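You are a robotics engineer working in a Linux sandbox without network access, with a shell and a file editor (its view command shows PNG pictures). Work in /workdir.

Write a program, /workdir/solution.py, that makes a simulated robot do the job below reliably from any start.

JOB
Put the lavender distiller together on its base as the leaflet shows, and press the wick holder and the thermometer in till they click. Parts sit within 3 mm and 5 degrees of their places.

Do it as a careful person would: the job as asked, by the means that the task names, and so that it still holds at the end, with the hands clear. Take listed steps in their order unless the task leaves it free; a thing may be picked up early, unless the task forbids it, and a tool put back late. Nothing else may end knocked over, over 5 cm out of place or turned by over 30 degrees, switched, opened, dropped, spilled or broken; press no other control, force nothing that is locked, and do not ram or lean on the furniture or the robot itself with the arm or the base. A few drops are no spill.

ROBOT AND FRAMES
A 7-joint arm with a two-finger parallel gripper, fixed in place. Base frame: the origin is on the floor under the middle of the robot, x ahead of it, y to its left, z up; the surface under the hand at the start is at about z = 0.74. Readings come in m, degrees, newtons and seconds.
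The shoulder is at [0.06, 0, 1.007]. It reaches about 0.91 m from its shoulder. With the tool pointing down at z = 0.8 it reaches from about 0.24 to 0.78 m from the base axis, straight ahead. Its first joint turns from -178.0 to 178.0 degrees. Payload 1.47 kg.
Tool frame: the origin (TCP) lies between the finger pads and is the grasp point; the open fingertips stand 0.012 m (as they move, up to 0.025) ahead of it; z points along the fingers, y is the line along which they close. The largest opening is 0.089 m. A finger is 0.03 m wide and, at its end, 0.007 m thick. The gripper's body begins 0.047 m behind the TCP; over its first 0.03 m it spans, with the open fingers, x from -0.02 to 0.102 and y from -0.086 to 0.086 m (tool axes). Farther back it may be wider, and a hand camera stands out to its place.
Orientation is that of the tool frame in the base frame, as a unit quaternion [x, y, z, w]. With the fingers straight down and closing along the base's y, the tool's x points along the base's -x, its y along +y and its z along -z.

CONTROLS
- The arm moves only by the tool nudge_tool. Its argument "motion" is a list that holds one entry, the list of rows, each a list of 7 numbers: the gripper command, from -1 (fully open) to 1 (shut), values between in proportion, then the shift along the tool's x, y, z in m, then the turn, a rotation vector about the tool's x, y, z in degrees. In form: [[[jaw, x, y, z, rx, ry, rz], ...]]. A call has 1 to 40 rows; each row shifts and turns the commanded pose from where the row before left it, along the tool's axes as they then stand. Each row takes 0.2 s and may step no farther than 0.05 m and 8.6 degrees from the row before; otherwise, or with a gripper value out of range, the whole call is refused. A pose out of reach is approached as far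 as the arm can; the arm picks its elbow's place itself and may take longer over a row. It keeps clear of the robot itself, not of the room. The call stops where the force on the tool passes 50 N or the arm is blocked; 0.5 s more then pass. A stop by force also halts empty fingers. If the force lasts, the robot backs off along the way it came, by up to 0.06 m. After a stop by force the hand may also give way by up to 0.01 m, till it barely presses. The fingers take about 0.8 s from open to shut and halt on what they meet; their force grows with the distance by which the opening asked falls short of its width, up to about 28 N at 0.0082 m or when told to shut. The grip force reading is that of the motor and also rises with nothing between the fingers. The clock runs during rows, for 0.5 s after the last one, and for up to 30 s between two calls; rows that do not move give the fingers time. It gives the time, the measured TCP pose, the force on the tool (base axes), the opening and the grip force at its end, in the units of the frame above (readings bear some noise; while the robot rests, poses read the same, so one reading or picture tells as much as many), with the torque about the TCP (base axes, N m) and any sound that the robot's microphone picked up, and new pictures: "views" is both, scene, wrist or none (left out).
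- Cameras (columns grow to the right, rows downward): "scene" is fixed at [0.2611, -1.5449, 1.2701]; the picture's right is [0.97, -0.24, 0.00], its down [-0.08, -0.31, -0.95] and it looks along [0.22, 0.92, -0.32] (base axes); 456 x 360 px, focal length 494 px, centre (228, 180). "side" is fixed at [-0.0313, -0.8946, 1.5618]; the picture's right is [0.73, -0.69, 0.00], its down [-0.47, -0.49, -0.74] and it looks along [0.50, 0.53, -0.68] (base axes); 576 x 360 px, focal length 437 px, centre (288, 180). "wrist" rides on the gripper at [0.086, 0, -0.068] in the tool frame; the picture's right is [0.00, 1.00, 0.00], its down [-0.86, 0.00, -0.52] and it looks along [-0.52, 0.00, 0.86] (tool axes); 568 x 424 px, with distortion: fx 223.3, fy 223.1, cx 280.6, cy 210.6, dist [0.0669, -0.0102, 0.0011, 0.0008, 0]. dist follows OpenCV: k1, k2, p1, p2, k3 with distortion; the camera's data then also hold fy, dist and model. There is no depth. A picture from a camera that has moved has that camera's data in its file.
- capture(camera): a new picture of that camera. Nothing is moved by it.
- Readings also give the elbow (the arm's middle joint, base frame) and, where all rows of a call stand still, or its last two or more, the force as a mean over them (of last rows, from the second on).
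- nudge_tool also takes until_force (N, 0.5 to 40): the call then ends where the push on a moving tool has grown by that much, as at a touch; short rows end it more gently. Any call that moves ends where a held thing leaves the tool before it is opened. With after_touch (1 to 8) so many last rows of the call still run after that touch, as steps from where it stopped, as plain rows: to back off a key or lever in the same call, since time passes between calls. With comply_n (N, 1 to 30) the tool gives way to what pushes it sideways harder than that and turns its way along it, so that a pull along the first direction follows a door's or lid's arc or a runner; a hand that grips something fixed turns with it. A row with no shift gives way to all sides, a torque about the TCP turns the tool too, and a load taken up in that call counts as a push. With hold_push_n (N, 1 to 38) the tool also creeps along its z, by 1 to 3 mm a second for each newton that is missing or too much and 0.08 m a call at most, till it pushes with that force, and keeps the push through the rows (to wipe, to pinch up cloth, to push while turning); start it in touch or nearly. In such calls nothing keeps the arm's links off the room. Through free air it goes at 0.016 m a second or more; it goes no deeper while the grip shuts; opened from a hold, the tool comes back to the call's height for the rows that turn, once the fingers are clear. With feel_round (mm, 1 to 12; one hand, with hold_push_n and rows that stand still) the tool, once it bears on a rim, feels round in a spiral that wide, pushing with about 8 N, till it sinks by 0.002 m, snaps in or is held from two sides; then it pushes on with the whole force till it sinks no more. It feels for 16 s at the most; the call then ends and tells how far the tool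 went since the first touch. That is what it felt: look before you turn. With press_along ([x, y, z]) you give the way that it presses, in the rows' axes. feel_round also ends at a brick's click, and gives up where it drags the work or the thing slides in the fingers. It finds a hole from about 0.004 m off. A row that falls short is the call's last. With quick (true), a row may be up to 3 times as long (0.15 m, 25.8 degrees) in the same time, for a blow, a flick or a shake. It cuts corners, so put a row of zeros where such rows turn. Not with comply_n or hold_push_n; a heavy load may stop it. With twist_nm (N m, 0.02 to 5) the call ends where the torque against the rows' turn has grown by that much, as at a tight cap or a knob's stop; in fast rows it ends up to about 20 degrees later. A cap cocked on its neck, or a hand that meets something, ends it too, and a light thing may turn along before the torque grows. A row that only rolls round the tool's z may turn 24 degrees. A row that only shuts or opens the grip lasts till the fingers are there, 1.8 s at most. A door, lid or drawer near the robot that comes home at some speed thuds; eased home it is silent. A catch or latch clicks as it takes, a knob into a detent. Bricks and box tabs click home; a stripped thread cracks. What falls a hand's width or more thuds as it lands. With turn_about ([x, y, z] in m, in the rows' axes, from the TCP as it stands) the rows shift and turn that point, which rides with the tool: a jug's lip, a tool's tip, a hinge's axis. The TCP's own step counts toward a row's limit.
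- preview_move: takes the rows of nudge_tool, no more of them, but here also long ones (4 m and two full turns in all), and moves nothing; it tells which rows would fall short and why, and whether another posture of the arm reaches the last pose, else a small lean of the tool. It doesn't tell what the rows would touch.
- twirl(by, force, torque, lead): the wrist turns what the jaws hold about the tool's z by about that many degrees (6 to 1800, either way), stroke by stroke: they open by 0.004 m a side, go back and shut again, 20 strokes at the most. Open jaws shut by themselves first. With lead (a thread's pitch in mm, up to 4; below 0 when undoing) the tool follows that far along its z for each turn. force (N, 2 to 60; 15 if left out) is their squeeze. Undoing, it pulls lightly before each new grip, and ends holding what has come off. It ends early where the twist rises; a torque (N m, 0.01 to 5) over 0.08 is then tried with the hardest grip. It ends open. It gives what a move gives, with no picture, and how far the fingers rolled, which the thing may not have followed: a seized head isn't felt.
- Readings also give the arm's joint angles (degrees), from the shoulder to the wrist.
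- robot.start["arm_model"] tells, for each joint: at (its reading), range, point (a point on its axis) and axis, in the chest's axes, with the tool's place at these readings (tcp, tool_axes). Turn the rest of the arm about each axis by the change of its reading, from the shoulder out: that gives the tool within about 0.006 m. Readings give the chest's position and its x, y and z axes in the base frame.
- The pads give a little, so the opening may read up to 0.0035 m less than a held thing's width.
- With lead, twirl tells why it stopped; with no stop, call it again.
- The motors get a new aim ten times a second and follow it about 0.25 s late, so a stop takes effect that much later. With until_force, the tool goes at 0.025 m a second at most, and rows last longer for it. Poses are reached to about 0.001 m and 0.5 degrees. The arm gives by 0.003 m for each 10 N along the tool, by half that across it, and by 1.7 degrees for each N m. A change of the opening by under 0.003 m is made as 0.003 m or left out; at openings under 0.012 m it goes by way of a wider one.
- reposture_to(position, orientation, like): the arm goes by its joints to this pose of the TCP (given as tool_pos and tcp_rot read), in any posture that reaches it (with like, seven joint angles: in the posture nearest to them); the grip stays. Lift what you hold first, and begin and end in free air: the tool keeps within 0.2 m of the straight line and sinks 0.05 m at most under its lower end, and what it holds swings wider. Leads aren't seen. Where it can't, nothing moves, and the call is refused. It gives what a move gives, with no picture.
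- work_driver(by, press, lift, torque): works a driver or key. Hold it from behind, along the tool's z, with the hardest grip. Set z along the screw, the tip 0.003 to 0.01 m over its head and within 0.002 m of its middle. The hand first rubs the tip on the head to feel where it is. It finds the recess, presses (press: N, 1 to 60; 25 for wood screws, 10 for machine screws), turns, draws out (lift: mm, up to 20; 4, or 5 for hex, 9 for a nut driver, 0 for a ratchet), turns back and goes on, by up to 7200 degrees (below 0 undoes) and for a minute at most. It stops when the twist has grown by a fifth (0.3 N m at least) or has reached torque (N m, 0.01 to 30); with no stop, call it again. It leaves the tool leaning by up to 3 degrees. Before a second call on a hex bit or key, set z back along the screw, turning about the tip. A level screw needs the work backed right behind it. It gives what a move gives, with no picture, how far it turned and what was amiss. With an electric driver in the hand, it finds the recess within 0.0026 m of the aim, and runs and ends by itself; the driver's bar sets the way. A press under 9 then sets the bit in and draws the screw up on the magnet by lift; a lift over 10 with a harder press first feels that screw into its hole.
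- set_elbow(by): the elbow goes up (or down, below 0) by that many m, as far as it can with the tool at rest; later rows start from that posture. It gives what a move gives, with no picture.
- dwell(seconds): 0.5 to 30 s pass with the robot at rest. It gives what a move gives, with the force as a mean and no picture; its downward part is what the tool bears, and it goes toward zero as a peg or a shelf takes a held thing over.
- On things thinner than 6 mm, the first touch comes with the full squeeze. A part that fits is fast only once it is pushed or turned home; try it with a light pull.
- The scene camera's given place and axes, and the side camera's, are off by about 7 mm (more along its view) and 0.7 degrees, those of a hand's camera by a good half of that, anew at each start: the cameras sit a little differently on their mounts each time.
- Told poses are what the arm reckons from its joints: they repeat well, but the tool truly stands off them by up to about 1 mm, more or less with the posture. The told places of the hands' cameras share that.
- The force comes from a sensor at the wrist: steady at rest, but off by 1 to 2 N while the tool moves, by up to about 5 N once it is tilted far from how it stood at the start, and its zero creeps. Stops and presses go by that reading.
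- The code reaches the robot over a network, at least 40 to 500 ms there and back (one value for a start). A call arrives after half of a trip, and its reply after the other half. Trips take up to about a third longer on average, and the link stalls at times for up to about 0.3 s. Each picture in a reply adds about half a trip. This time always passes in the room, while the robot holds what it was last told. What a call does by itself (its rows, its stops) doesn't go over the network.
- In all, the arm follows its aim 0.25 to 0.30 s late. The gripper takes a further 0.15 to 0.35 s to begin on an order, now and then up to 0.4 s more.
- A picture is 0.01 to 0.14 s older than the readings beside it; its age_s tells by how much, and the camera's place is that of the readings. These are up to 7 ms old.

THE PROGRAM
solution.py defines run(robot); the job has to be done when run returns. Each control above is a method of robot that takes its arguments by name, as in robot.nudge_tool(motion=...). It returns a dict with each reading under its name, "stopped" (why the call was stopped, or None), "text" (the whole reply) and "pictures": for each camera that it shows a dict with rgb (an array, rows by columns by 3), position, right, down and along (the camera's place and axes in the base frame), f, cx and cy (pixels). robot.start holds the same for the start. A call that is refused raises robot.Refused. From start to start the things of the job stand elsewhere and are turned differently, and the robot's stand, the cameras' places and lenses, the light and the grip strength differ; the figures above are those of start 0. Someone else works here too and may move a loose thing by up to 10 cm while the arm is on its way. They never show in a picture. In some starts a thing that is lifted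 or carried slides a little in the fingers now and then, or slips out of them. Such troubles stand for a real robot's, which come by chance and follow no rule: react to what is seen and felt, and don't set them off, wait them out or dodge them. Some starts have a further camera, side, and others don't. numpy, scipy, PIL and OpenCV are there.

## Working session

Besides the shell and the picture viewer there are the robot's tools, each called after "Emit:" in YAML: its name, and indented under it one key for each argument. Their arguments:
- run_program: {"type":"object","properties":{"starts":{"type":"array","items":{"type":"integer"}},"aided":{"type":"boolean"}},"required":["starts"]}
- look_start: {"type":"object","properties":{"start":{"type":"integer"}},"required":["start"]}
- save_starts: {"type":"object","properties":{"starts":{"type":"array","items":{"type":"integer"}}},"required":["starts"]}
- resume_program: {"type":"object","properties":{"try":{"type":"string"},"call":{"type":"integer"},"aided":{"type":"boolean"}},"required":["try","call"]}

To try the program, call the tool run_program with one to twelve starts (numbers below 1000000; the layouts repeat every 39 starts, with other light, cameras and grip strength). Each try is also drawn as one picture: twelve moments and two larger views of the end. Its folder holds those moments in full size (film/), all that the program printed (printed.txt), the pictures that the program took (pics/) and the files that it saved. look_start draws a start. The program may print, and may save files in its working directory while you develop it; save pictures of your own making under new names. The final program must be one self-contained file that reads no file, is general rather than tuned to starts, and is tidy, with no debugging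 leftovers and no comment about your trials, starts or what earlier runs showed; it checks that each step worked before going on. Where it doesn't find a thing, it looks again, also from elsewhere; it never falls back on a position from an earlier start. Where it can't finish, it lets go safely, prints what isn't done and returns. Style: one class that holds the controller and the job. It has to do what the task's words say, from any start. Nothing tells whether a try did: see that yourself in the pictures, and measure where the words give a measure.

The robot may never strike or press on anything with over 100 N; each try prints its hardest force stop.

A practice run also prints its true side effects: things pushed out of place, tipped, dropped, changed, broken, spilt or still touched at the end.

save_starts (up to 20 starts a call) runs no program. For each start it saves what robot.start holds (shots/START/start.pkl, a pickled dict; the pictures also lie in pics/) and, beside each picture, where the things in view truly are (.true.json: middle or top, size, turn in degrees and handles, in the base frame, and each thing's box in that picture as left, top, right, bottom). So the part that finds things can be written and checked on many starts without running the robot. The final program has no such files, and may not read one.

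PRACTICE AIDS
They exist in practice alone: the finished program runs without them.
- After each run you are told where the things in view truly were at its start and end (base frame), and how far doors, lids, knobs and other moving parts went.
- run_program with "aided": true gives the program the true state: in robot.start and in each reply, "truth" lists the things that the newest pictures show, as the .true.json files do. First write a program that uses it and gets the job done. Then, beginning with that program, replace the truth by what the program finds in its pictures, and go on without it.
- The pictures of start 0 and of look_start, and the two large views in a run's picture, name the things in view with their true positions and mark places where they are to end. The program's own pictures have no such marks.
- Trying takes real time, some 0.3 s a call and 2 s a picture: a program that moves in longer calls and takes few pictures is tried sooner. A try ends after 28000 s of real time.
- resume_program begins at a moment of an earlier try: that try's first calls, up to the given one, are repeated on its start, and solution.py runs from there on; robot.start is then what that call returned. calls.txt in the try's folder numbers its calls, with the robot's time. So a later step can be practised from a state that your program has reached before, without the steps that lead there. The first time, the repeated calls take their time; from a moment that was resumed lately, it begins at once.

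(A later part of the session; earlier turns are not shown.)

```bash
cd /workdir/dev; cat p3_arm.py p4_see.py
```

```text
class Distiller:
    """Controls the robot and puts the distiller together."""

    def __init__(self, robot):
        self.robot, self.state = robot, dict(robot.start)
        model, chest = self.state['arm_model'], pose(self.state['chest position'], np.array(self.state['chest axes']).T)
        self.zero, self.limits = np.array(model['at']), np.array(model['range'])
        self.pivots, self.axes = apply(chest, np.array(model['point'])), unit(model['axis'] @ chest[:3, :3].T)
        self.flange = chest @ pose(model['tcp'], np.array(model['tool_axes']).T)
        self.lens, self.eye, self.crispness = make_lens(self.state['pictures']['wrist']), np.eye(4), []
        self.mount = inv(self.tool) @ camera_pose(self.state['pictures']['wrist'])
        self.aim, self.opening, self.heard = self.tool, OPEN, ''
        self.at, self.missed, self.examined, self.done, self.shaken = {}, {}, set(), {}, False
        self.load = self.grasp = self.held = self.taken = self.origin = None
        self.failed, self.barred, self.doubted = [], [], {name: [] for name in SHAPES}
        self.ground, self.table_tint = table_top(self.state['pictures'].values()), np.array([-0.2, -0.13, 5.1])
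        self.maps = height_maps(np.zeros((1, 3)), TABLE + 0.26)

    # ------------------------------------------------------------ the arm's model

    @property
    def slack(self):
        """Plans keep a reserve to all limits. It may be spent once a part is held, never quite as was planned."""
        return int(self.load is not None)

    def forward(self, postures):
        """Tool poses, joint points and joint axes for rows of joint angles."""
        T, points, axes = np.tile(np.eye(4), (len(postures), 1, 1)), [], []
        for pivot, axis, angles in zip(self.pivots, self.axes, np.radians(postures - self.zero).T):
            points.append(T[:, :3, :3] @ pivot + T[:, :3, 3])
            axes.append(T[:, :3, :3] @ axis)
            R = Rotation.from_rotvec(np.outer(angles, axis)).as_matrix()
            T[:, :3, 3], T[:, :3, :3] = points[-1] - T[:, :3, :3] @ R @ pivot, T[:, :3, :3] @ R
        return T @ self.flange, np.stack(points, 1), np.stack(axes, 1)

    def inverse(self, tools, seeds=None):
        """Postures for tool poses, elbow up or near the seeds, and which of them the arm can take with ease."""
        if seeds is None:
            bearing = heading(tools[:, :3, 3] - 0.2 * tools[:, :3, 2] - self.pivots[0])
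            q = np.tile([0.0, 10, 0, 90, 0, 80, 0], (len(tools), 1))
            q[:, 0], q[:, 6] = bearing, (bearing - heading(tools[:, :3, 1]) + 90) % 360 - 180
        else:
            q = np.array(seeds, float)
        free, busy = [0, 1, 3, 4, 5, 6], np.arange(len(tools))
        for _ in range(24):
            T, points, axes = self.forward(q[busy])
            twist = Rotation.from_matrix(tools[busy, :3, :3] @ np.swapaxes(T[:, :3, :3], 1, 2)).as_rotvec()
            error = np.hstack([tools[busy, :3, 3] - T[:, :3, 3], 0.3 * twist])
            J = np.dstack([np.cross(axes, T[:, None, :3, 3] - points), 0.3 * axes])[:, free]
            normal = J @ np.swapaxes(J, 1, 2) + 1e-4 * np.eye(6)
            change = np.degrees(np.linalg.solve(normal, J @ error[..., None]))[..., 0]
            q[np.ix_(busy, free)] += change / np.maximum(np.abs(change).max(1, keepdims=True) / 25, 1)
            busy = busy[norm(error, axis=1) > 5e-4]
            if not len(busy):
                break
        if seeds is None:
            q = (q + 180) % 360 - 180
        good = np.minimum(q - self.limits[:, 0], self.limits[:, 1] - q).min(1) > 10 - 5 * self.slack
        good &= (q[:, 3] > 46 - 11 * self.slack) & (q[:, 0] < heading(MAST - self.pivots[0, :2]) - 31 + self.slack)
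        good[busy] = False
        return q, good

    def arm_clear(self, postures):
        """Which postures keep forearm and wrist off the things, and the hand off the robot's column and mast."""
        tools, points, axes = self.forward(postures)
        balls = points[:, 4, None] - np.linspace(0, 0.34, 8)[:, None] * axes[:, 4, None]
        hand = np.swapaxes(tools[:, :3, :3] @ corners(body_boxes(OPEN)).reshape(-1, 3).T + tools[:, :3, 3:], 1, 2)
        clear = (balls[..., 2] - 0.07 + 0.008 * self.slack > self.maps.arm[cells(balls)]).all(1)
        shadow = np.concatenate([hand, balls[:, :1]], 1)[..., :2]
        for post, gap in ((self.pivots[0, :2], 0.13), (MAST, 0.09)):
            clear &= norm(shadow - post, axis=2).min(1) > gap - 0.008 * self.slack
        for barred in self.barred:
            clear &= np.abs(postures - barred)[:, :6].max(1) > 12
        return clear

    # ------------------------------------------------------------ moving

    @property
    def tool(self):
        return pose(self.state['tool_pos'], Rotation.from_quat(self.state['tcp_rot']).as_matrix())

    @property
    def posture(self):
        return np.array(self.state['joint angles'])

    def call(self, control, **arguments):
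        """Runs a control and tells whether it ran to its end."""
        try:
            reply = getattr(self.robot, control)(**arguments)
        except self.robot.Refused as refusal:
            reply = {'stopped': f'{control} was refused: {refusal}'}
        self.state.update(reply)
        self.heard += str(reply.get('heard', ''))
        if reply['stopped']:
            self.aim = self.tool
        if self.load and self.state['gripper_width'] < max(self.grasp.width - 0.008, 0.001):
            name, self.load = self.load, None
            self.lose(name, self.tool[:3, 3])
            self.shaken = any(norm((self.tool - self.at[other])[:2, 3]) < 0.19 for other in self.done)
            raise Trouble(f'the {name} slipped out of the fingers')
        return not reply['stopped']

    def glide(self, *legs, **options):
        """Moves the tool in straight legs, each a pose and a length of step. Tells whether nothing stopped it."""
        start, rows, jaw = self.aim, [], 1 - 2 * self.opening / OPEN
        for target, stride in legs:
            way, start, self.aim = inv(self.aim) @ target, self.aim, target
            spin = Rotation.from_matrix(way[:3, :3]).as_rotvec(degrees=True)
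            n = min(int(max(norm(way[:3, 3]) / stride, norm(spin) / 5)) + 1, 40 // len(legs))
            shifts = Rotation.from_rotvec(np.outer(np.arange(n) / -n, spin), degrees=True).apply(way[:3, 3])
            rows += [[float(x) for x in (jaw, *shift / n, *spin / n)] for shift in shifts]
        if self.call('nudge_tool', motion=[rows], **options):
            return True
        line = unit((target - start)[:3, 3])
        on_line = shifted(target, line * ((self.tool - target)[:3, 3] @ line))
        if norm((on_line - self.tool)[:3]) < 0.02 and norm((on_line - self.tool)[:3, 3]) < 0.0015:
            self.aim = on_line
        return False

    def set_fingers(self, opening):
        self.opening = min(opening, OPEN)
        self.glide((self.aim, 1))

    def carried(self):
        """Points on the hand and on what it holds, in the tool's frame."""
        hand = hand_points(*[round(self.grasp.width if self.load else self.opening, 3)] * 2)
        return np.vstack([hand, apply(self.held, cloud(self.load, 0.008))]) if self.load else hand

    def update_maps(self, without=None):
        """Maps the things. The next part, while it is not known for sure, may also be stuck over its place."""
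        things = [apply(T, cloud(name)) for name, T in self.at.items() if name != without]
        for name in self.left()[:1]:
            if self.done and 'base' in self.at and name not in (*self.examined, without, self.load):
                things.append(apply(raised(self.goal(name), 0.03), cloud(name)))
        self.maps = height_maps(np.vstack([np.zeros((1, 3))] + things))

    def rise(self):
        """Goes straight up, as far as the arm can, until hand and load are above everything near them."""
        lift = depth_in(self.maps.loose, self.aim[None], self.carried()).max() + 0.012
        if lift > 0.008:
            self.glide((raised(self.aim, min(lift, 0.02)), 0.005), (raised(self.aim, lift), 0.02))

    def above(self, posture, lift):
        """A posture that holds the tool higher, drawn in toward the robot as far as that takes."""
        tool = self.forward(posture[None])[0][0]
        inward = polar(-1, heading(tool[:3, 3] - self.pivots[0]))
        shifts = np.outer([0, 0.03, 0.06, 0.1, 0.15, 0.22], inward) + UP * lift
        q, good = self.inverse(shifted([tool] * len(shifts), shifts), [posture] * len(shifts))
        return q[good.argmax()] if good.any() else posture

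    def route(self, end):
        """Postures that lead to the posture end without coming near anything, or None."""
        start, points = self.posture, self.carried()
        for first, last in sorted(product((0, 0.05, 0.11, 0.18, 0.26), repeat=2), key=sum):
            corners_ = [start, self.above(start, first), self.above(end, last), end]
            path = np.vstack([spaced(a, b, 2.0) for a, b in zip(corners_, corners_[1:])])
            depth = depth_in(self.maps.loose, self.forward(path)[0], points).max(1)
            if (depth <= max(depth[0], depth[-1], -0.005) + 0.003).all() and self.arm_clear(path)[3:].all():
                pieces = [np.linspace(a, b, 1 + int(np.ceil((np.abs(b - a) / STRIDES).max() - 0.02)))[1:]
                          for a, b in zip(corners_, corners_[1:])]
                return np.vstack(pieces)[:-1]
        return None

    def travel(self, target, posture):
        """Takes the tool through free air to a pose."""
        self.rise()
        way = self.route(posture)
        if way is None:
            raise Trouble('there is no free way for the arm')
        for T, q in [*zip(self.forward(way)[0] if len(way) else [], way), (target, posture)]:
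            if not self.call('reposture_to', position=T[:3, 3].tolist(), like=q.tolist(),
                             orientation=Rotation.from_matrix(T[:3, :3]).as_quat().tolist()):
                if np.abs(q - self.posture)[:6].max() > 12:
                    self.barred.append(q)
                raise Trouble(f'the arm was stopped: {self.state["stopped"]}')
            self.aim = T

    # ------------------------------------------------------------ planning

    def stance(self, name, tools, width, play, load, margin=0.0003):
        """For tool poses at which a part is taken or left: cost (infinite if unfit), and pose and posture above."""
        hand = hand_points(width, width + play)
        cost = lean_cost(name, tools, width + play, self.slack)
        perches, postures = tools.copy(), np.zeros((len(tools), 7))
        wrists = tools[:, :3, 3] - 0.247 * tools[:, :3, 2]
        k = np.flatnonzero((cost < np.inf) & (norm(wrists - self.pivots[0], axis=1) < 0.712 + 0.01 * self.slack))
        for points in (hand[::23], hand):
            k = k[depth_in(self.maps.tight, tools[k], points).max(1) < -margin]
        fit = np.zeros(len(tools), bool)
        if len(k):
            lift = depth_in(self.maps.loose, tools[k], np.vstack([hand, load])).max(1)
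            perches[k] = raised(tools[k], np.maximum(lift + 0.012, 0.03))
            low, fit[k] = self.inverse(tools[k])
            postures[k], good = self.inverse(perches[k], low)
            fit[k] &= good & self.arm_clear(low) & self.arm_clear(postures[k])
            fit[k] &= np.abs(postures[k] - low).max(1) < 50 + 15 * self.slack
            crowded = (depth_in(self.maps.near, tools[k], hand) > -0.004).sum(1)
            strain = (low[:, 6] / 200) ** 2 + (low[:, 4] / 130) ** 2 + np.exp((46 - postures[k, 3]) / 6)
            cost[k] += np.sqrt(crowded) / 15 + strain
            for failed in self.failed:
                cost[k] += 1.5 * (norm((tools[k] - failed)[:, :3] * [1, 1, 1, 20], axis=(1, 2)) < 0.9)
        return np.where(fit, cost, np.inf), perches, postures

    def match(self, name, sources, targets, taking=TAKING):
        """The easiest way to take a part from one of the poses sources to one of the poses targets, or None."""
        period, best, least = 24 // SYMMETRY.get(name, 24), None, np.inf
        usable = [g for g in grasps(name) if len(sources) and len(targets) and (g.firm or targets[0, 2, 2] < 0.9)]
        bounds = [g.cost + sum(lean_cost(name, ends[0] @ g.tools, g.width + LEAVING).min()
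                               for ends in (sources, targets)) for g in usable]
        for bound, grasp in sorted(zip(bounds, usable), key=lambda pair: pair[0]):
            if bound >= least - (0.5 if best else 0):
                break
            own, ends = apply(inv(grasp.tools[0]), cloud(name, 0.008)), {}
            sides = [('take', sources, taking), ('leave', targets, LEAVING)]
            for side, poses, play in sorted(sides, key=lambda side: len(side[1])):
                tools = (poses[:, None] @ grasp.tools).reshape(-1, 4, 4)
                ends[side] = tools, *self.stance(name, tools, grasp.width, play, own)
                if ends[side][1].min() == np.inf:
                    break
            else:
                tools, costs, perches, postures = ends['take']
                onward = ends['leave'][1].reshape(-1, period).min(0)
                total = grasp.cost + (costs.reshape(-1, period) + onward).ravel()
                k = total.argmin()
                if total[k] < least:
                    least = total[k]
                    best = SimpleNamespace(grasp=grasp, source=sources[k // 24], hold=grasp.tools[k % 24],
                                           perch=perches[k], posture=postures[k], opening=grasp.width + taking,
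                                           sources=sources[total.reshape(-1, 24).min(1) < least + 4], targets=targets)
        return best

    def spots(self, name, rest, turns, shun=None):
        """Poses for a part in the given rest on free patches of the table, well away from the point shun."""
        points = np.array([polar(r, a, TABLE) for r in np.arange(0.3, 0.64, 0.02) for a in range(-120, 121, 3)])
        points += self.pivots[0] * [1, 1, 0]
        usable = (clearance(~self.ground)[cells(points, 5)] > 8) & (shun is None or norm(points - shun, axis=1) > 0.22)
        room, chosen = clearance(self.maps.tight > TABLE + 0.002)[cells(points)] * CELL * usable, []
        radius = norm(apply(rest, cloud(name))[:, :2], axis=1).max()
        needed = np.clip(room.max() - 0.02, radius + 0.005, radius + 0.035)
        for k in np.argsort(-room):
            if room[k] > needed and len(chosen) < 24 and all(norm(points[k] - p) > 0.055 for p in chosen):
                chosen.append(points[k])
        poses = [pose(p) @ turn('z', 360 * k / turns) @ rest for p in chosen for k in range(turns)]
        return np.reshape(poses, (-1, 4, 4))

    def sturdy(self, name, move):
        """Those of a move's sources from which it also works if the part lies turned a little."""
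        own, costs = apply(inv(move.hold), cloud(name, 0.008)), 0
        for swing in np.radians((-7, 7)):
            tools = np.vstack([swung(T, T[:3, 3], 0, UP * swing) @ move.grasp.tools for T in move.sources])
< truncated lines 253-275 >
... rest = list(self.stages(name, tilt)), grounded(name, here[0])
        for targets, play in product(stages if shun is None else (), (TAKING, SNUG)):
            move = move or self.match(name, here, targets, play)
        for targets in stages if tilt > 30 or name not in TOP_HEAVY else ():
            later = None if move else self.match(name, self.spots(name, rest, 12, shun), targets)
            for sources, play in product((self.sturdy(name, later), later.sources) if later else (), (TAKING, SNUG)):
                move = move or self.match(name, here, sources, play)
        if move:
            move.final = move.targets is stages[0]
        return move

    def way_out(self, name, hand):
        """The least level shift that takes a part and the hand's points out from under any overhang, or None."""
        own = apply(self.at[name], cloud(name))
        others = cKDTree(np.vstack([apply(T, cloud(other)) for other, T in self.at.items() if other != name]))
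        tops, moving = height_maps(others.data).tight, np.vstack([own, hand]) + UP * 0.004

        def covered(heights, shift):
            return np.count_nonzero(heights[cells(own + shift)] > own[:, 2] + 0.026)

        if covered(cv2.erode(tops, np.ones((5, 5))), 0) < 5:
            return np.zeros(3)
        least = others.query(moving)[0].min(initial=0.004) - 0.001
        for length, bearing in product((0.016, 0.024, 0.036, 0.055, 0.08), range(0, 360, 15)):
            way = np.linspace(0, polar(length, bearing), int(length / 0.003) + 1)
            out = not any(covered(tops, shift) for shift in way[-3:])
            if out and others.query(moving + way[:, None])[0].min() > least:
                return way[-1]
        return None

    def goal(self, name):
        """Where a part belongs, given how the parts that take it stand.

        It follows them only in part, within the play of the joint, so that errors do not add up along the stack.
        """
        T, guides = self.at['base'] @ STEPS[name].place, STEPS[name].guides
        pairs = np.array([(apply(self.at[on], at), apply(T, own)) for on, at, own in guides if on in self.at])
        if len(pairs) == 2:
            theirs, ours = heading(pairs[1] - pairs[0])
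            T = swung(T, T[:3, 3], 0, UP * np.radians(theirs - ours))
        offset = (pairs[:, 0] - pairs[:, 1]).mean(0) * [1, 1, 0] if len(pairs) else np.zeros(3)
        return shifted(T, offset - unit(offset) * min(norm(offset) / 2, 0.0009))

    # ------------------------------------------------------------ seeing

    def look(self):
        """Takes a picture with the hand's camera. The edges of a soft camera are brought to a common strength."""
        self.call('capture', camera='wrist')
        picture, width = self.state['pictures']['wrist'], self.state['gripper_width']
        told = camera_pose(picture)
        fingers = apply(inv(told @ self.eye) @ self.tool, corners(finger_boxes(width, width)))
        usable, tint = ~cover(self.lens, fingers, 3) & (self.lens.rays[..., 1] < 0.74), tints(picture['rgb'])
        usable[:3] = usable[:, :3] = usable[:, -3:] = False
        if np.count_nonzero(greenish(tint)) > 5000:
            self.table_tint = np.median(tint[greenish(tint)], axis=0)
        belief = beliefs(np.float32(tint - self.table_tint))
        image = cv2.GaussianBlur(np.sqrt(picture['rgb'].astype(np.float32) + 4), (0, 0), 0.6)
        self.crispness.append(np.percentile(norm(np.dstack([image[1:, 1:] - image[:-1, 1:],
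                                                            image[1:, 1:] - image[1:, :-1]]), axis=2), 99))
        image *= np.clip(4.6 / np.median(self.crispness[:10]), 1, 1.7)
        return SimpleNamespace(picture=picture, told=told, tool=self.tool, usable=usable, image=image,
                               belief=np.float16(belief), ground=belief[:, :2].max(1), telling=usable.flatten(),
                               load={self.load: self.tool @ self.held} if self.load else {})

    def in_front(self, name, view, rays):
        """How far along the rays of a view the first known thing other than the named one is met."""
        origin, first = (view.told @ self.eye)[:3, 3], np.full(len(rays), np.inf)
        for other, T in {**self.at, **view.load}.items():
            if other != name:
                near = norm(np.cross(unit(rays), apply(T, middle(other)) - origin), axis=1) < extent(other)
                if near.any():
                    first[near] = np.minimum(first[near], cast(SHAPES[other], T, origin, rays[near])[0])
        return first

    def visible_outline(self, name, T, view):
        """Points and tangents, in a thing's frame, of the edges that a view should show of it."""
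        camera, pieces = view.told @ self.eye, []
        distance = norm(apply(T, middle(name)) - camera[:3, 3])
        for solid in SHAPES[name]:
            if distance < solid.sharp:
                eye = apply(inv(T @ solid.frame), camera[:3, 3])
                points, tangents, normals = outline(solid, eye, 2.5 * distance / self.lens.f[0])
                R = solid.frame[:3, :3]
                pieces.append((apply(solid.frame, points), tangents @ R.T, normals @ R.T))
        points, tangents, normals = [np.vstack(column) for column in zip(*pieces)]
        rays = apply(T, points + 0.0004 * normals) - camera[:3, 3]
        seen = np.flatnonzero(view.usable[pixel_index(self.lens, project(self.lens, rays @ camera[:3, :3]))])
        first = np.minimum(cast(SHAPES[name], T, camera[:3, 3], rays[seen])[0], self.in_front(name, view, rays[seen]))
        return points[seen[first > 0.999]], tangents[seen[first > 0.999]]

    def fit(self, name, start, views, spread, frame=None, reaches=(6, 4, 3, 2, 2), calibrate=False):
        """Fits a thing's outline to the edges in some views. Gives its pose and the share of the outline found.

        spread tells how far it may be off, in mm and degrees, along and about the axes of frame.
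        """
        frame = pose(apply(start, middle(name))) if frame is None else frame
        pivot, axes = frame[:3, 3], frame[:3, :3]
        spread = np.r_[spread, np.repeat([4, 0.6] if calibrate else [1e-4, 1e-4], 3)]
        spread = np.r_[spread * np.tile(np.repeat([MM, np.pi / 180], 3), 2), [0.0003] * 3 * len(views)]
        x, T = np.zeros(len(spread)), start
        if calibrate:
            x[6:12] = *self.eye[:3, 3], *Rotation.from_matrix(self.eye[:3, :3]).as_rotvec()
        for round_, reach in enumerate(reaches):
            if round_ % 2 == 0:
                outlines = [self.visible_outline(name, T, view) for view in views]
            normal, pull, found = np.diag(spread ** -2), -x / spread ** 2, []
            for k, (view, (points, tangents)) in enumerate(zip(views, outlines)):
                if len(points) < 5:
                    continue
                camera = shifted(view.told @ self.eye, x[12 + 3 * k:15 + 3 * k])
                world, R = apply(T, points), camera[:3, :3]
                local = apply(inv(camera), world)
                pixels = project(self.lens, local)
                slopes = (project(self.lens, local[:, None] + 1e-5 * np.eye(3)) - pixels[:, None]) / 1e-5
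                across = unit(np.einsum('ni,nij->nj', tangents @ T[:3, :3].T @ R, slopes))[:, ::-1] * [1, -1]
                offset, weight = find_edges(view.image, pixels, across, reach)
                slope = np.einsum('nij,nj->ni', slopes, across)
                J = np.zeros((len(points), len(x)))
                J[:, :12] = np.hstack([slope @ R.T @ axes, np.cross(world - pivot, slope @ R.T) @ axes,
                                       -slope, -np.cross(local, slope)])
                J[:, 12 + 3 * k:15 + 3 * k] = -slope @ R.T
                found.append(weight * np.exp(-offset ** 2 / 1.5))
                weight = weight / (1 + (offset / (0.3 * reach)) ** 2)
                normal, pull = normal + J.T @ (J * weight[:, None]), pull + J.T @ (weight * offset)
            x += np.linalg.solve(normal, pull)
            T = swung(start, pivot, axes @ x[:3], axes @ x[3:6])
            if calibrate:
                self.eye = pose(x[6:9], Rotation.from_rotvec(x[9:12]).as_matrix())
        return T, np.concatenate(found).mean() if found else 0.0

    def vantage(self, point, distance, bearing, lean):
        """A tool pose and posture for looking at a point, or None. At bearing 0 the camera is on the far side."""
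        tool = turn('z', heading(point - self.pivots[0]) + bearing) @ turn('y', -lean) @ turn('z', 180) @ DOWN
        camera = tool @ self.mount
        tool[:3, 3] = point - distance * unit(camera[:3, 2] - 0.15 * camera[:3, 1]) - camera[:3, 3]
        tool = raised(tool, max(depth_in(self.maps.loose, tool[None], self.carried()).max() + 0.012, 0))
        postures, good = self.inverse(tool[None])
        return (tool, postures[0]) if good[0] and self.arm_clear(postures)[0] else None

    def views_of(self, point, choices, count):
        """Up to count views of a point, from those of the choices of distance, bearing and lean that work out."""
        views = []
        for choice in choices:
            place = self.vantage(point, *choice) if len(views) < count else None
            if place:
                with suppress(Trouble):
                    self.travel(*place)
                    views.append(self.look())
        return views

    def calibrate(self, survey):
        """Finds how the camera truly sits on the hand, from views of the base from several sides."""
        self.update_maps()
        point, views = apply(self.at['base'], middle('base')), []
        for bearings in ((-110, -80, -50), (0, -20, 20), (110, 80, 50), (155, -155, 130, -130)):
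            views += self.views_of(point, product((0.24, 0.3), bearings, (10, -10, 25, -25, 40, -40)), 1)
        views += self.views_of(point, product((0.22, 0.28), (0, 30, -30), (45, 35)), 1)
        self.align(survey + views)
        for name in list(self.at):
            self.refine(name, survey + views, 2)

    def align(self, views):
        """Fits the base and the camera's place on the hand together."""
        self.at['base'] = self.fit('base', self.at['base'], views, (6, 6, 1, 0.05, 0.05, 3),
                                   reaches=(7, 6, 5, 4, 3, 2, 2), calibrate=True)[0]

    def settle(self, name, T, views, loose):
        """Fits a thing that rests about at T, off by about loose mm, to the views that show it largest."""
        frame, swing = pose(apply(T, middle(name))), np.degrees(loose * MM / extent(name))
        spin = {'worm': 8, 'stand': 2}.get(name, 0.003) * loose
        if abs(T[2, 2]) < 0.9:
            frame, spread = frame @ turn('z', heading(T[:3, 2])), (loose, loose, 0.5, spin, 2, swing)
        else:
            spread = (loose, loose, 0.4, 0.3, 0.3, swing if name in SYMMETRY else spin)
        sizes = np.array([self.size_in(name, T, view) for view in views])
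        views = [views[k] for k in np.argsort(-sizes)[:5] if sizes[k] > 0]
        reaches = (7, 5, 3, 2, 2) if loose > 1.5 else (3, 2, 2)
        starts = T @ SPINS[::4] if name == 'worm' and loose > 1.5 else [T]
        return max((self.fit(name, start, views, spread, frame, reaches) for start in starts), key=lambda f: f[1])

    def loosened(self, name, T, quality, views):
        """A better fit than a poor one, if the thing turns out to lean on something."""
        if quality < 0.65 and name not in TINY:
            free, better = self.fit(name, T, views, (4, 4, 4, 8, 8, 8), None, (8, 7, 6, 5, 4, 3, 2, 2))
            self.note('swung', name, T, free, quality, better)
            if better > quality + 0.12:
                return free, better
        return T, quality

    def size_in(self, name, T, view):
        """The share of a thing that lies in a view's picture, over its distance."""
        local = apply(inv(view.told @ self.eye) @ T, samples(name)[0])
        return view.usable[pixel_index(self.lens, project(self.lens, local))].mean() / norm(local.mean(0))

    def refine(self, name, views, loose, least=0.31):
        """Corrects where a thing stands, and tells whether its outline and its colours show it to be there."""
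        T, quality = self.settle(name, self.at[name], views, loose)
        each = self.evidence(name, T, views)[1]
        self.note('refine', name, self.at[name], T, quality, each)
        present = quality > least and each > -0.8 or name in SMALL and each > 2
        if present:
            self.at[name] = T
        return present

    def check_load(self, view):
        """Measures how the load sits between the fingers, where it may have slid down or swung. Gives the slide."""
        name, start, closing = self.load, view.tool @ self.held, view.tool[:3, 1]
        level, pads = unit(np.cross(closing, UP)), apply(view.tool, UP * (tip(self.grasp.width) - self.grasp.depth / 2))
        frame = pose(pads, np.column_stack([level, closing, np.cross(level, closing)]))

        def slide(T):
            return apply(T @ inv(start), pads) - pads

        def likeliest(drops, swings, axis, spread, reaches):
            starts = [swung(start, pads, -frame[:3, 2] * drop * MM, axis * np.radians(swing))
                      for drop, swing in product(drops, swings if axis.any() else [0])]
            fits = [self.fit(name, moved, [view], spread, frame, reaches) for moved in starts]
            return max(((T, share - 12 * max(norm(slide(T)) - 0.002, 0)) for T, share in fits), key=lambda f: f[1])

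        if name in BY_WALL:
            spread, axis = (1.5, 0.7, 1.5, 1, 1, 4), frame[:3, 2]
        elif name == 'swan neck':
            spread, axis = (2, 0.4, 2, 2, 3, 1.5), closing
        else:
            hangs = start[2, 2] > 0.97 and name != 'worm'
            spread, axis = (0.4, 0.2, 1.5, 0.3, 0.6 if hangs else 3, 0.4), closing * (not hangs)
        T, quality = self.fit(name, start, [view], np.minimum(spread, (0.4, 0.2, 0.6, 0.3, 0.4, 1)), frame, (3, 2, 2))
        slid, better = likeliest((-1, 2) if quality > 0.6 else range(-1, 15, 3), (0, -4, 4), axis, spread,
                                 (6, 4, 3, 2, 2) if spread[0] > 1 else (4, 3, 2, 2))
        self.note('load', name, self.held, inv(view.tool) @ T, quality, inv(view.tool) @ slid, better, self.grasp)
        if better > max(quality + (0.03 if spread[0] > 1 else 0.1), 0.38):
            T, quality = slid, better
        for axis in (closing, level) if name in BY_WALL else () if name in SMALL else [closing]:
            if quality < 0.52:
                slid, better = likeliest((0, 4, 8), np.arange(-45, 46, 2.5), axis,
                                         np.maximum(spread, (1, 0, 1.5, 2 * (axis is level), 2, 0)), (5, 3, 2, 2))
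                self.note('swung', name, T, slid, quality, better)
                if better > quality + 0.1:
                    T, quality = slid, better
        self.held, view.load = inv(view.tool) @ T, {name: T}
        return slide(T) @ view.tool[:3, 2]
```

```bash
cd /workdir/dev; sed -n 250,280p p3_arm.py; cat p6_do.py
```

```text
        own, costs = apply(inv(move.hold), cloud(name, 0.008)), 0
        for swing in np.radians((-7, 7)):
            tools = np.vstack([swung(T, T[:3, 3], 0, UP * swing) @ move.grasp.tools for T in move.sources])
            costs = costs + self.stance(name, tools, move.grasp.width, TAKING, own)[0].reshape(-1, 24).min(1)
        return move.sources[costs <= costs.min() + 3]

    def stages(self, name, tilt):
        """Sets of poses that bring a part with some tilt nearer to its place, the best first."""
        yield self.goal(name)[None]
        brink = [grounded(name, turn('y', TOPPLING[name]))] if name in TOPPLING else []
        for rest in sorted(rests(name) + brink, key=lambda T: -T[2, 2]):
            upright = rest[2, 2] > 0.99
            if angle(rest[:3, 2], UP) < tilt - 30 and (name not in TOP_HEAVY if upright else tilt > 100):
                yield self.spots(name, rest, 1 if upright else 12)
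        if name == 'swan neck' and tilt > 30 and 'cradle' in self.at:
            yield raised(self.at['cradle'], IN_HOLDER[name])[None]

    def plan(self, name, shun=None):
        """The next move for a part: toward its place, else to a free patch from which it can go on, else None.

        With shun, the part is only to be moved away from that point.
        """
        self.update_maps(without=name)
        here, move = self.at[name][None], None
        tilt = angle(here[0, :3, 2], UP)
        stages, rest = list(self.stages(name, tilt)), grounded(name, here[0])
        for targets, play in product(stages if shun is None else (), (TAKING, SNUG)):
            move = move or self.match(name, here, targets, play)
        for targets in stages if tilt > 30 or name not in TOP_HEAVY else ():
            later = None if move else self.match(name, self.spots(name, rest, 12, shun), targets)
            for sources, play in product((self.sturdy(name, later), later.sources) if later else (), (TAKING, SNUG)):

    # ------------------------------------------------------------ taking and leaving parts

    def headroom(self, name, tool):
        """How far a tool pose has to be raised for the fingers to be clear over a part."""
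        return apply(self.at[name], cloud(name))[:, 2].max() + 0.008 - apply(tool, self.carried())[:, 2].min()

    def sight(self, name, move, views):
        """Checks a part that is to be taken in the last of some views. Gives the tool's pose in the part's frame."""
        self.watch(views[-1])
        if name in TINY and len(views) > 1:
            self.identify(name, views)
        if not self.refine(name, views[-1:], 1 if len(views) > 1 else 3):
            self.lose(name, self.at[name][:3, 3])
            raise Trouble(f'the {name} is not where it was')
        planned = move.source @ move.hold
        hold = min(move.grasp.tools, key=lambda T: norm((self.at[name] @ T - planned)[:3, :3]))
        error = (self.at[name] @ hold - planned)[:3]
        if norm(error[:, 3]) > 0.006 or norm(error[:, :3]) > 0.3:
            raise Trouble(f'the {name} stands otherwise than it seemed')
        return hold

    def give_up(self, name, move, reason, entry=None):
        """Backs out of a grip that failed, and keeps it from being tried again soon."""
        self.failed.append(move.source @ move.hold)
        self.examined.discard(name)
        if entry is not None:
            self.glide((raised(entry, max((self.aim - entry)[2, 3], 0)), 0.006))
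        raise Trouble(reason)

    def pick(self, name, move):
        """Takes a part and lifts it clear."""
        self.update_maps()
        self.rise()
        self.set_fingers(move.opening)
        self.travel(move.perch, move.posture)
        views = [view for view in [self.look()] if self.size_in(name, self.at[name], view) > 1.2]
        hold = self.sight(name, move, views) if views else move.hold
        entry = gate(name, self.at[name], self.at[name] @ hold, self.opening)
        over = self.headroom(name, entry)
        level = raised(entry, max((self.aim - entry)[2, 3], over))
        if not self.glide((level, 0.02), (raised(entry, over), 0.02), until_force=6):
            self.give_up(name, move, f'the hand met something on its way to the {name}')
        hold = self.sight(name, move, views + [self.look()])
        target = self.at[name] @ hold
        entry = gate(name, self.at[name], target, self.opening)
        above = raised(entry, self.headroom(name, entry))
        out = self.way_out(name, apply(target, hand_points(move.grasp.width, move.grasp.width)))
        if out is None:
            self.give_up(name, move, f'the {name} is caught under something')
        self.glide((above, 0.02), (raised(entry, 0.003), 0.003), (target, 0.002), until_force=3.5)
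        if norm((self.tool - target)[:3, 3]) > 0.003:
            self.give_up(name, move, f'the fingers came down on the {name}', entry)
        self.set_fingers(0)
        self.note('width', name, self.state['gripper_width'], move.grasp.width)
        if not -0.0045 < self.state['gripper_width'] - move.grasp.width < 0.002:
            self.set_fingers(move.opening)
            self.give_up(name, move, f'the fingers missed the {name}', entry)
        self.origin = self.at.pop(name)
        self.done.pop(name, None)
        error = inv(self.tool) @ self.origin @ hold
        self.load, self.grasp = name, move.grasp
        self.held = self.taken = pose(error[:3, 3] * [1, 0, 1]) @ turn('y', np.degrees(error[0, 2])) @ inv(hold)
        self.update_maps()
        if out.any():
            self.glide((raised(self.aim, 0.004), 0.002), (shifted(self.aim, out + UP * 0.004), 0.004), until_force=6)
        self.rise()
        if self.check_load(self.look()) > max(0.003, self.grasp.depth - 0.005):
            raise Trouble(f'the {name} is about to slide out of the fingers')

    def berth(self, targets):
        """The easiest of the poses targets, or of their like, for the load, and the pose and posture above it."""
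        name = self.load
        goals = (targets[:, None] @ SPINS[::24 // SYMMETRY.get(name, 24)]).reshape(-1, 4, 4)
        for margin in (0.0003, -0.003, -0.008) if len(goals) else ():
            costs, perches, postures = self.stance(name, goals @ inv(self.held), self.grasp.width, LEAVING,
                                                   apply(self.held, cloud(name, 0.008)), margin)
            k = (costs + np.abs(postures - self.posture).max(1) / 400).argmin()
            if costs[k] < np.inf:
                return goals[k], perches[k], postures[k]
        self.failed.append(self.origin @ inv(self.taken))
        raise Trouble(f'the {name} cannot be set down as it is held')

    def lower(self, target, entry):
        """Lowers the tool to a pose, softly for the last stretch entry. Gives the height at which it was stopped."""
        height = self.aim[2, 3] - target[2, 3]
        legs = (raised(target, height), 0.01), (raised(target, min(height, entry + 0.004)), 0.02)
        return self.sink(target) if self.glide(*legs, until_force=5) else self.tool[2, 3] - target[2, 3]

    def sink(self, target):
        """Goes down to a pose, or past it, until something bears the load. Gives the height over the pose."""
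        for depth in (0.004, 0.014):
            legs = (raised(target, self.aim[2, 3] - target[2, 3]), 0.002), (raised(target, -depth), 0.0015)
            if not self.glide(*legs, until_force=3.5):
                self.note('sink', self.load, (self.tool - target)[:3, 3], self.state['ft_force'], self.state['moment'])
                return self.tool[2, 3] - target[2, 3]
        raise Trouble('nothing is there to bear the part')

    def insert(self, name, goal):
        """Lowers the load into its place, feeling round for the opening where it catches."""
        target, step = goal @ inv(self.held), STEPS[name]
        rim, self.heard = step.rims[0], ''
        height = self.lower(target, step.rims[-1])
        for k, offset in enumerate(FEELING):
            if step.click and height < rim + 0.001:
                self.press((10,))
                height = self.tool[2, 3] - target[2, 3]
            seated = min(rim - 0.0018, 0.008) if k > 6 else min(rim / 2, 0.0035)
            if height < (rim - 0.003 if step.click else seated):
                return
            self.glide((raised(self.aim, height - (self.aim - target)[2, 3] + 0.002), 0.005))
            if k % 7 == 0:
                self.check_load(self.look())
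                target = goal @ inv(self.held)
                if norm((target - self.aim)[:3, :3]) > 0.17:
                    raise Trouble(f'the {name} turned in the fingers')
            height = self.sink(shifted(target, offset))
        raise Trouble(f'the {name} does not go in')

    def press(self, forces):
        """Pushes down, harder and harder, until a click is heard, and tells whether it was.

        The rows lean the way in which the joints give under the push, so that the tool stays over its spot.
        """
        start, posture = self.aim, self.posture
        (tool,), (points,), (axes,) = self.forward(posture[None])
        levers = np.cross(axes, tool[:3, 3] - points)[:, 2]
        for force in forces:
            if not self.clicked:
                half = 0.005 + 0.0002 * force
                way = self.forward((posture - np.degrees(levers * half / (levers @ levers)))[None])[0][0] @ inv(tool)
                self.glide((raised(way @ start, -half), 0.0012), until_force=force)
                start = raised(start, (self.tool - start)[2, 3])
                self.note('press', self.load, force, (self.tool - start)[:3, 3], self.heard, self.tool[2, 3], self.state['ft_force'])
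                self.glide((start, 0.004))
        return self.clicked

    @property
    def clicked(self):
        return 'snap' in self.heard or 'click' in self.heard

    def press_home(self, name):
        """Presses a part that sits in its opening with the fingertips."""
        click = STEPS[name].click
        slope, face = self.aim[2, 0], apply(self.at[name], UP * click.face)
        edge = np.array([-0.014 * np.sign(slope) * (abs(slope) > 0.05), 0, tip(click.gap)])
        target = shifted(self.aim, face - apply(self.aim, edge))
        over = raised(target, apply(self.at[name], cloud(name))[:, 2].max() - face[2] + 0.008)
        self.opening = click.gap
        self.glide((raised(self.aim, max((over - self.aim)[2, 3], 0)), 0.006))
        self.glide((over, 0.006), until_force=5)
        if abs(self.sink(target) - 0.003) < 0.0065:
            self.press((26, 35))

    def release(self, goal, play=LEAVING):
        """Opens the fingers and draws them off the part, upward. Gives a view of what they left."""
        name, self.load = self.load, None
        self.at[name] = shifted(goal, (self.tool @ self.held - goal)[:3, 3] * [1, 1, 0])
        self.set_fingers(self.grasp.width + (TAKING if name == 'swan neck' else play))
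        away = gate(name, self.at[name], self.aim, self.opening)
        self.glide((away, 0.006), (raised(away, max(self.headroom(name, away), 0)), 0.006))
        self.update_maps()
        return self.look()

    def step_back(self):
        """Takes the hand up and gives a view from there."""
        self.rise()
        return self.look()

    def approach(self, targets):
        """Carries the load over the easiest of the poses targets. Gives that pose and a view from there."""
        goal, perch, posture = self.berth(targets)
        self.travel(perch, posture)
        view = self.look()
        self.check_load(view)
        return goal, view

    def set_down(self, targets):
        """Leaves the load at one of the poses targets, off its place."""
        name = self.load
        goal, _ = self.approach(targets)
        self.lower(goal @ inv(self.held), 0.012 if name in IN_HOLDER else 0.004)
        views = [self.release(goal, TAKING if name in TOPPLING else LEAVING), self.step_back()]
        if not (self.grasp.firm and (self.identify(name, views) if name in SMALL else self.refine(name, views, 2))):
            self.lose(name, goal[:3, 3])

    def put_back(self):
        """Leaves the load where it came from, or else on any free patch, in the way in which it hangs."""
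        try:
            self.set_down(self.origin[None])
        except Trouble as trouble:
            if not self.load:
                raise
            print(trouble)
            self.set_down(self.spots(self.load, grounded(self.load, self.tool @ self.held), 12))

    def install(self, name):
        """Leaves the load at its place in the distiller."""
        planned, step = self.goal(name), STEPS[name]
        goal, view = self.approach(planned[None])
        if angle(self.held[1, :3], self.taken[1, :3]) > 10:
            raise Trouble(f'the {name} hangs askew in the fingers')
        in_view = self.size_in('base', self.at['base'], view) > 0.5
        if in_view and not (self.refine('base', [view], 0.6, 0.5) or self.refine('base', [view], 3)):
            self.lose('base', self.at['base'][:3, 3])
            raise Trouble('the base is not where it was')
        for on in {guide[0] for guide in step.guides} - {'base'}:
            self.refine(on, [view], 0.6)
        goal = self.goal(name) @ inv(planned) @ goal
        self.insert(name, goal)
        if step.click:
            self.press(step.click.pushes)
        views = [self.release(goal)]
        for _ in range(3 if step.click else 0):
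            if not self.clicked:
                self.press_home(name)
        views.append(self.step_back())
        self.note('placed', name, goal, *self.fit(name, self.at[name], views, (2, 2, 3, 3, 3, 1), None, (5, 4, 3, 2, 2)))
        if not (self.refine(name, views, 1.5) or self.refine(name, self.circle(goal[:3, 3], 0.24), 3)):
            self.lose(name, goal[:3, 3])
        if name not in self.at or not self.in_place(name):
            raise Trouble(f'the {name} did not stay in its place')
        if step.click and not self.clicked:
            raise Lost(f'the {name} does not click')
        self.done[name] = inv(self.at['base']) @ self.at[name]

    def in_place(self, name):
        """Whether a part stands where it belongs, as far as the pictures can tell."""
        T, goal = self.at[name], self.goal(name)
        off = apply(T - goal, middle(name))
        period = 360 / SYMMETRY.get(name, 360)
        turned = abs((heading(T[:3, 0]) - heading(goal[:3, 0]) + period / 2) % period - period / 2)
        return norm(off[:2]) < 0.0035 and abs(off[2]) < 0.003 and max(angle(T[:3, 2], goal[:3, 2]), turned) < 5

    def examine(self, name):
        """Looks at a part from three sides, to learn how it rests."""
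        self.update_maps()
        if not self.identify(name, self.circle(apply(self.at[name], middle(name)), 0.2)):
            self.doubt(name, 'is not where it seemed to be')
        self.examined.add(name)

    def inspect(self):
        """Looks the distiller over. A part that is not in its place is sought on the table, to be mounted anew."""
        self.shaken = False
        self.update_maps()
        views, around = self.circle(apply(self.at['base'], UP * 0.08), 0.33), []
        for name in list(self.done):
            T = self.at[name]
            showing = sum(len(self.visible_outline(name, T, view)[0]) for view in views) > 60
            self.note('inspect', name, self.evidence(name, T, views)[1], self.settle(name, T, views, 1.5), showing)
            if showing and self.settle(name, T, views, 1.5)[1] < 0.33:
                around = around or self.sweep(0.4, 0)
                del self.at[name]
                self.search([name], around, self.ground, 0.35)
                if name in self.at and not self.in_place(name):
                    print(f'the {name} was knocked off')
                    del self.done[name]
                    self.examined.discard(name)
                else:
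                    self.at[name] = T

    # ------------------------------------------------------------ the job

    def on_base(self):
        """The loose parts that lie on the base or reach over it."""
        board, back = SHAPES['base'][0].points[1, :2] - 0.004, inv(self.at['base'])
        return [name for name in STEPS if name in self.at and name not in self.done
                and (np.abs(apply(back @ self.at[name], cloud(name))[:, :2]) < board).all(1).any()]

    def in_the_way(self, name):
        """The nearest of the parts that keep the hand from a part: a loose one, or else one that bears no other."""
        loose = [other for other in STEPS if other in self.at and other not in (name, *self.done, *IN_HOLDER)]
        bearing = {guide[0] for other in self.done for guide in STEPS[other].guides}
        topmost = [other for other in self.done if other not in bearing and not STEPS[other].click]
        known = self.at
        try:
            for others in (loose, topmost):
                others.sort(key=lambda other: norm((known[other] - known[name])[:2, 3]) - extent(other))
                for count in range(1, min(len(others), 3) + 1):
                    self.at = {other: T for other, T in known.items() if other not in others[:count]}
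                    if self.plan(name):
                        return others[count - 1]
        finally:
            self.at = known
        return None

    def next_move(self, name):
        """The part to move next on the way to mounting the named one, and how."""
        for other in self.on_base():
            move = other != name and self.plan(other, shun=self.at['base'][:3, 3])
            if move:
                return other, move
        part, move = name, self.plan(name)
        if not move:
            part = self.in_the_way(name)
            move = part and self.plan(part, shun=self.at[name][:3, 3])
        if not move:
            self.doubt(name, 'cannot be taken as it seems to lie')
        return part, move

    def advance(self, name):
        """Does the next thing that brings a part toward its place."""
        if self.load:
            self.put_back()
        if self.missed or name not in self.at:
            self.find(name)
        if self.shaken:
            self.inspect()
            return
        if self.in_place(name) and (self.clicked or not STEPS[name].click):
            self.done[name] = inv(self.at['base']) @ self.at[name]
            return
        if name not in self.examined:
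            self.examine(name)
        part, move = self.next_move(name)
        self.note('plan', part, move)
        self.pick(part, move)
        if move.final:
            self.install(part)
        else:
            self.set_down(move.targets)

    def assemble(self):
        """Works on the first part that is not mounted, until none is left."""
        tries = dict.fromkeys(STEPS, 0)
        self.survey()
        while self.left():
            name = self.left()[0]
            tries[name] += 1
            if tries[name] > 16:
                raise Lost(f'the {name} could not be mounted')
            try:
                self.advance(name)
                if not self.left():
                    self.inspect()
            except Trouble as trouble:
                print(trouble)

    def left(self):
        return [name for name in STEPS if name not in self.done]

    def retire(self):
        """Puts down what is still held and takes the hand clear of everything."""
        try:
            if self.load:
                self.put_back()
        except Trouble as trouble:
            print(trouble)
        if self.load:
            goal = self.tool @ self.held
            self.glide((raised(self.aim, TABLE - goal[2, 3] - 0.02), 0.02), until_force=4)
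            self.release(self.tool @ self.held)
        self.rise()
        self.glide((raised(self.aim, 0.03), 0.02))

    def run(self):
        """Does the job. Whatever ends it, the hand is left empty and clear."""
        for stage in (self.assemble, self.retire):
            try:
                stage()
            except Exception as reason:
                print(reason)
        print('Not done: ' + ', '.join(self.left()) if self.left() else 'The distiller is assembled.')


def run(robot):
    Distiller(robot).run()
```

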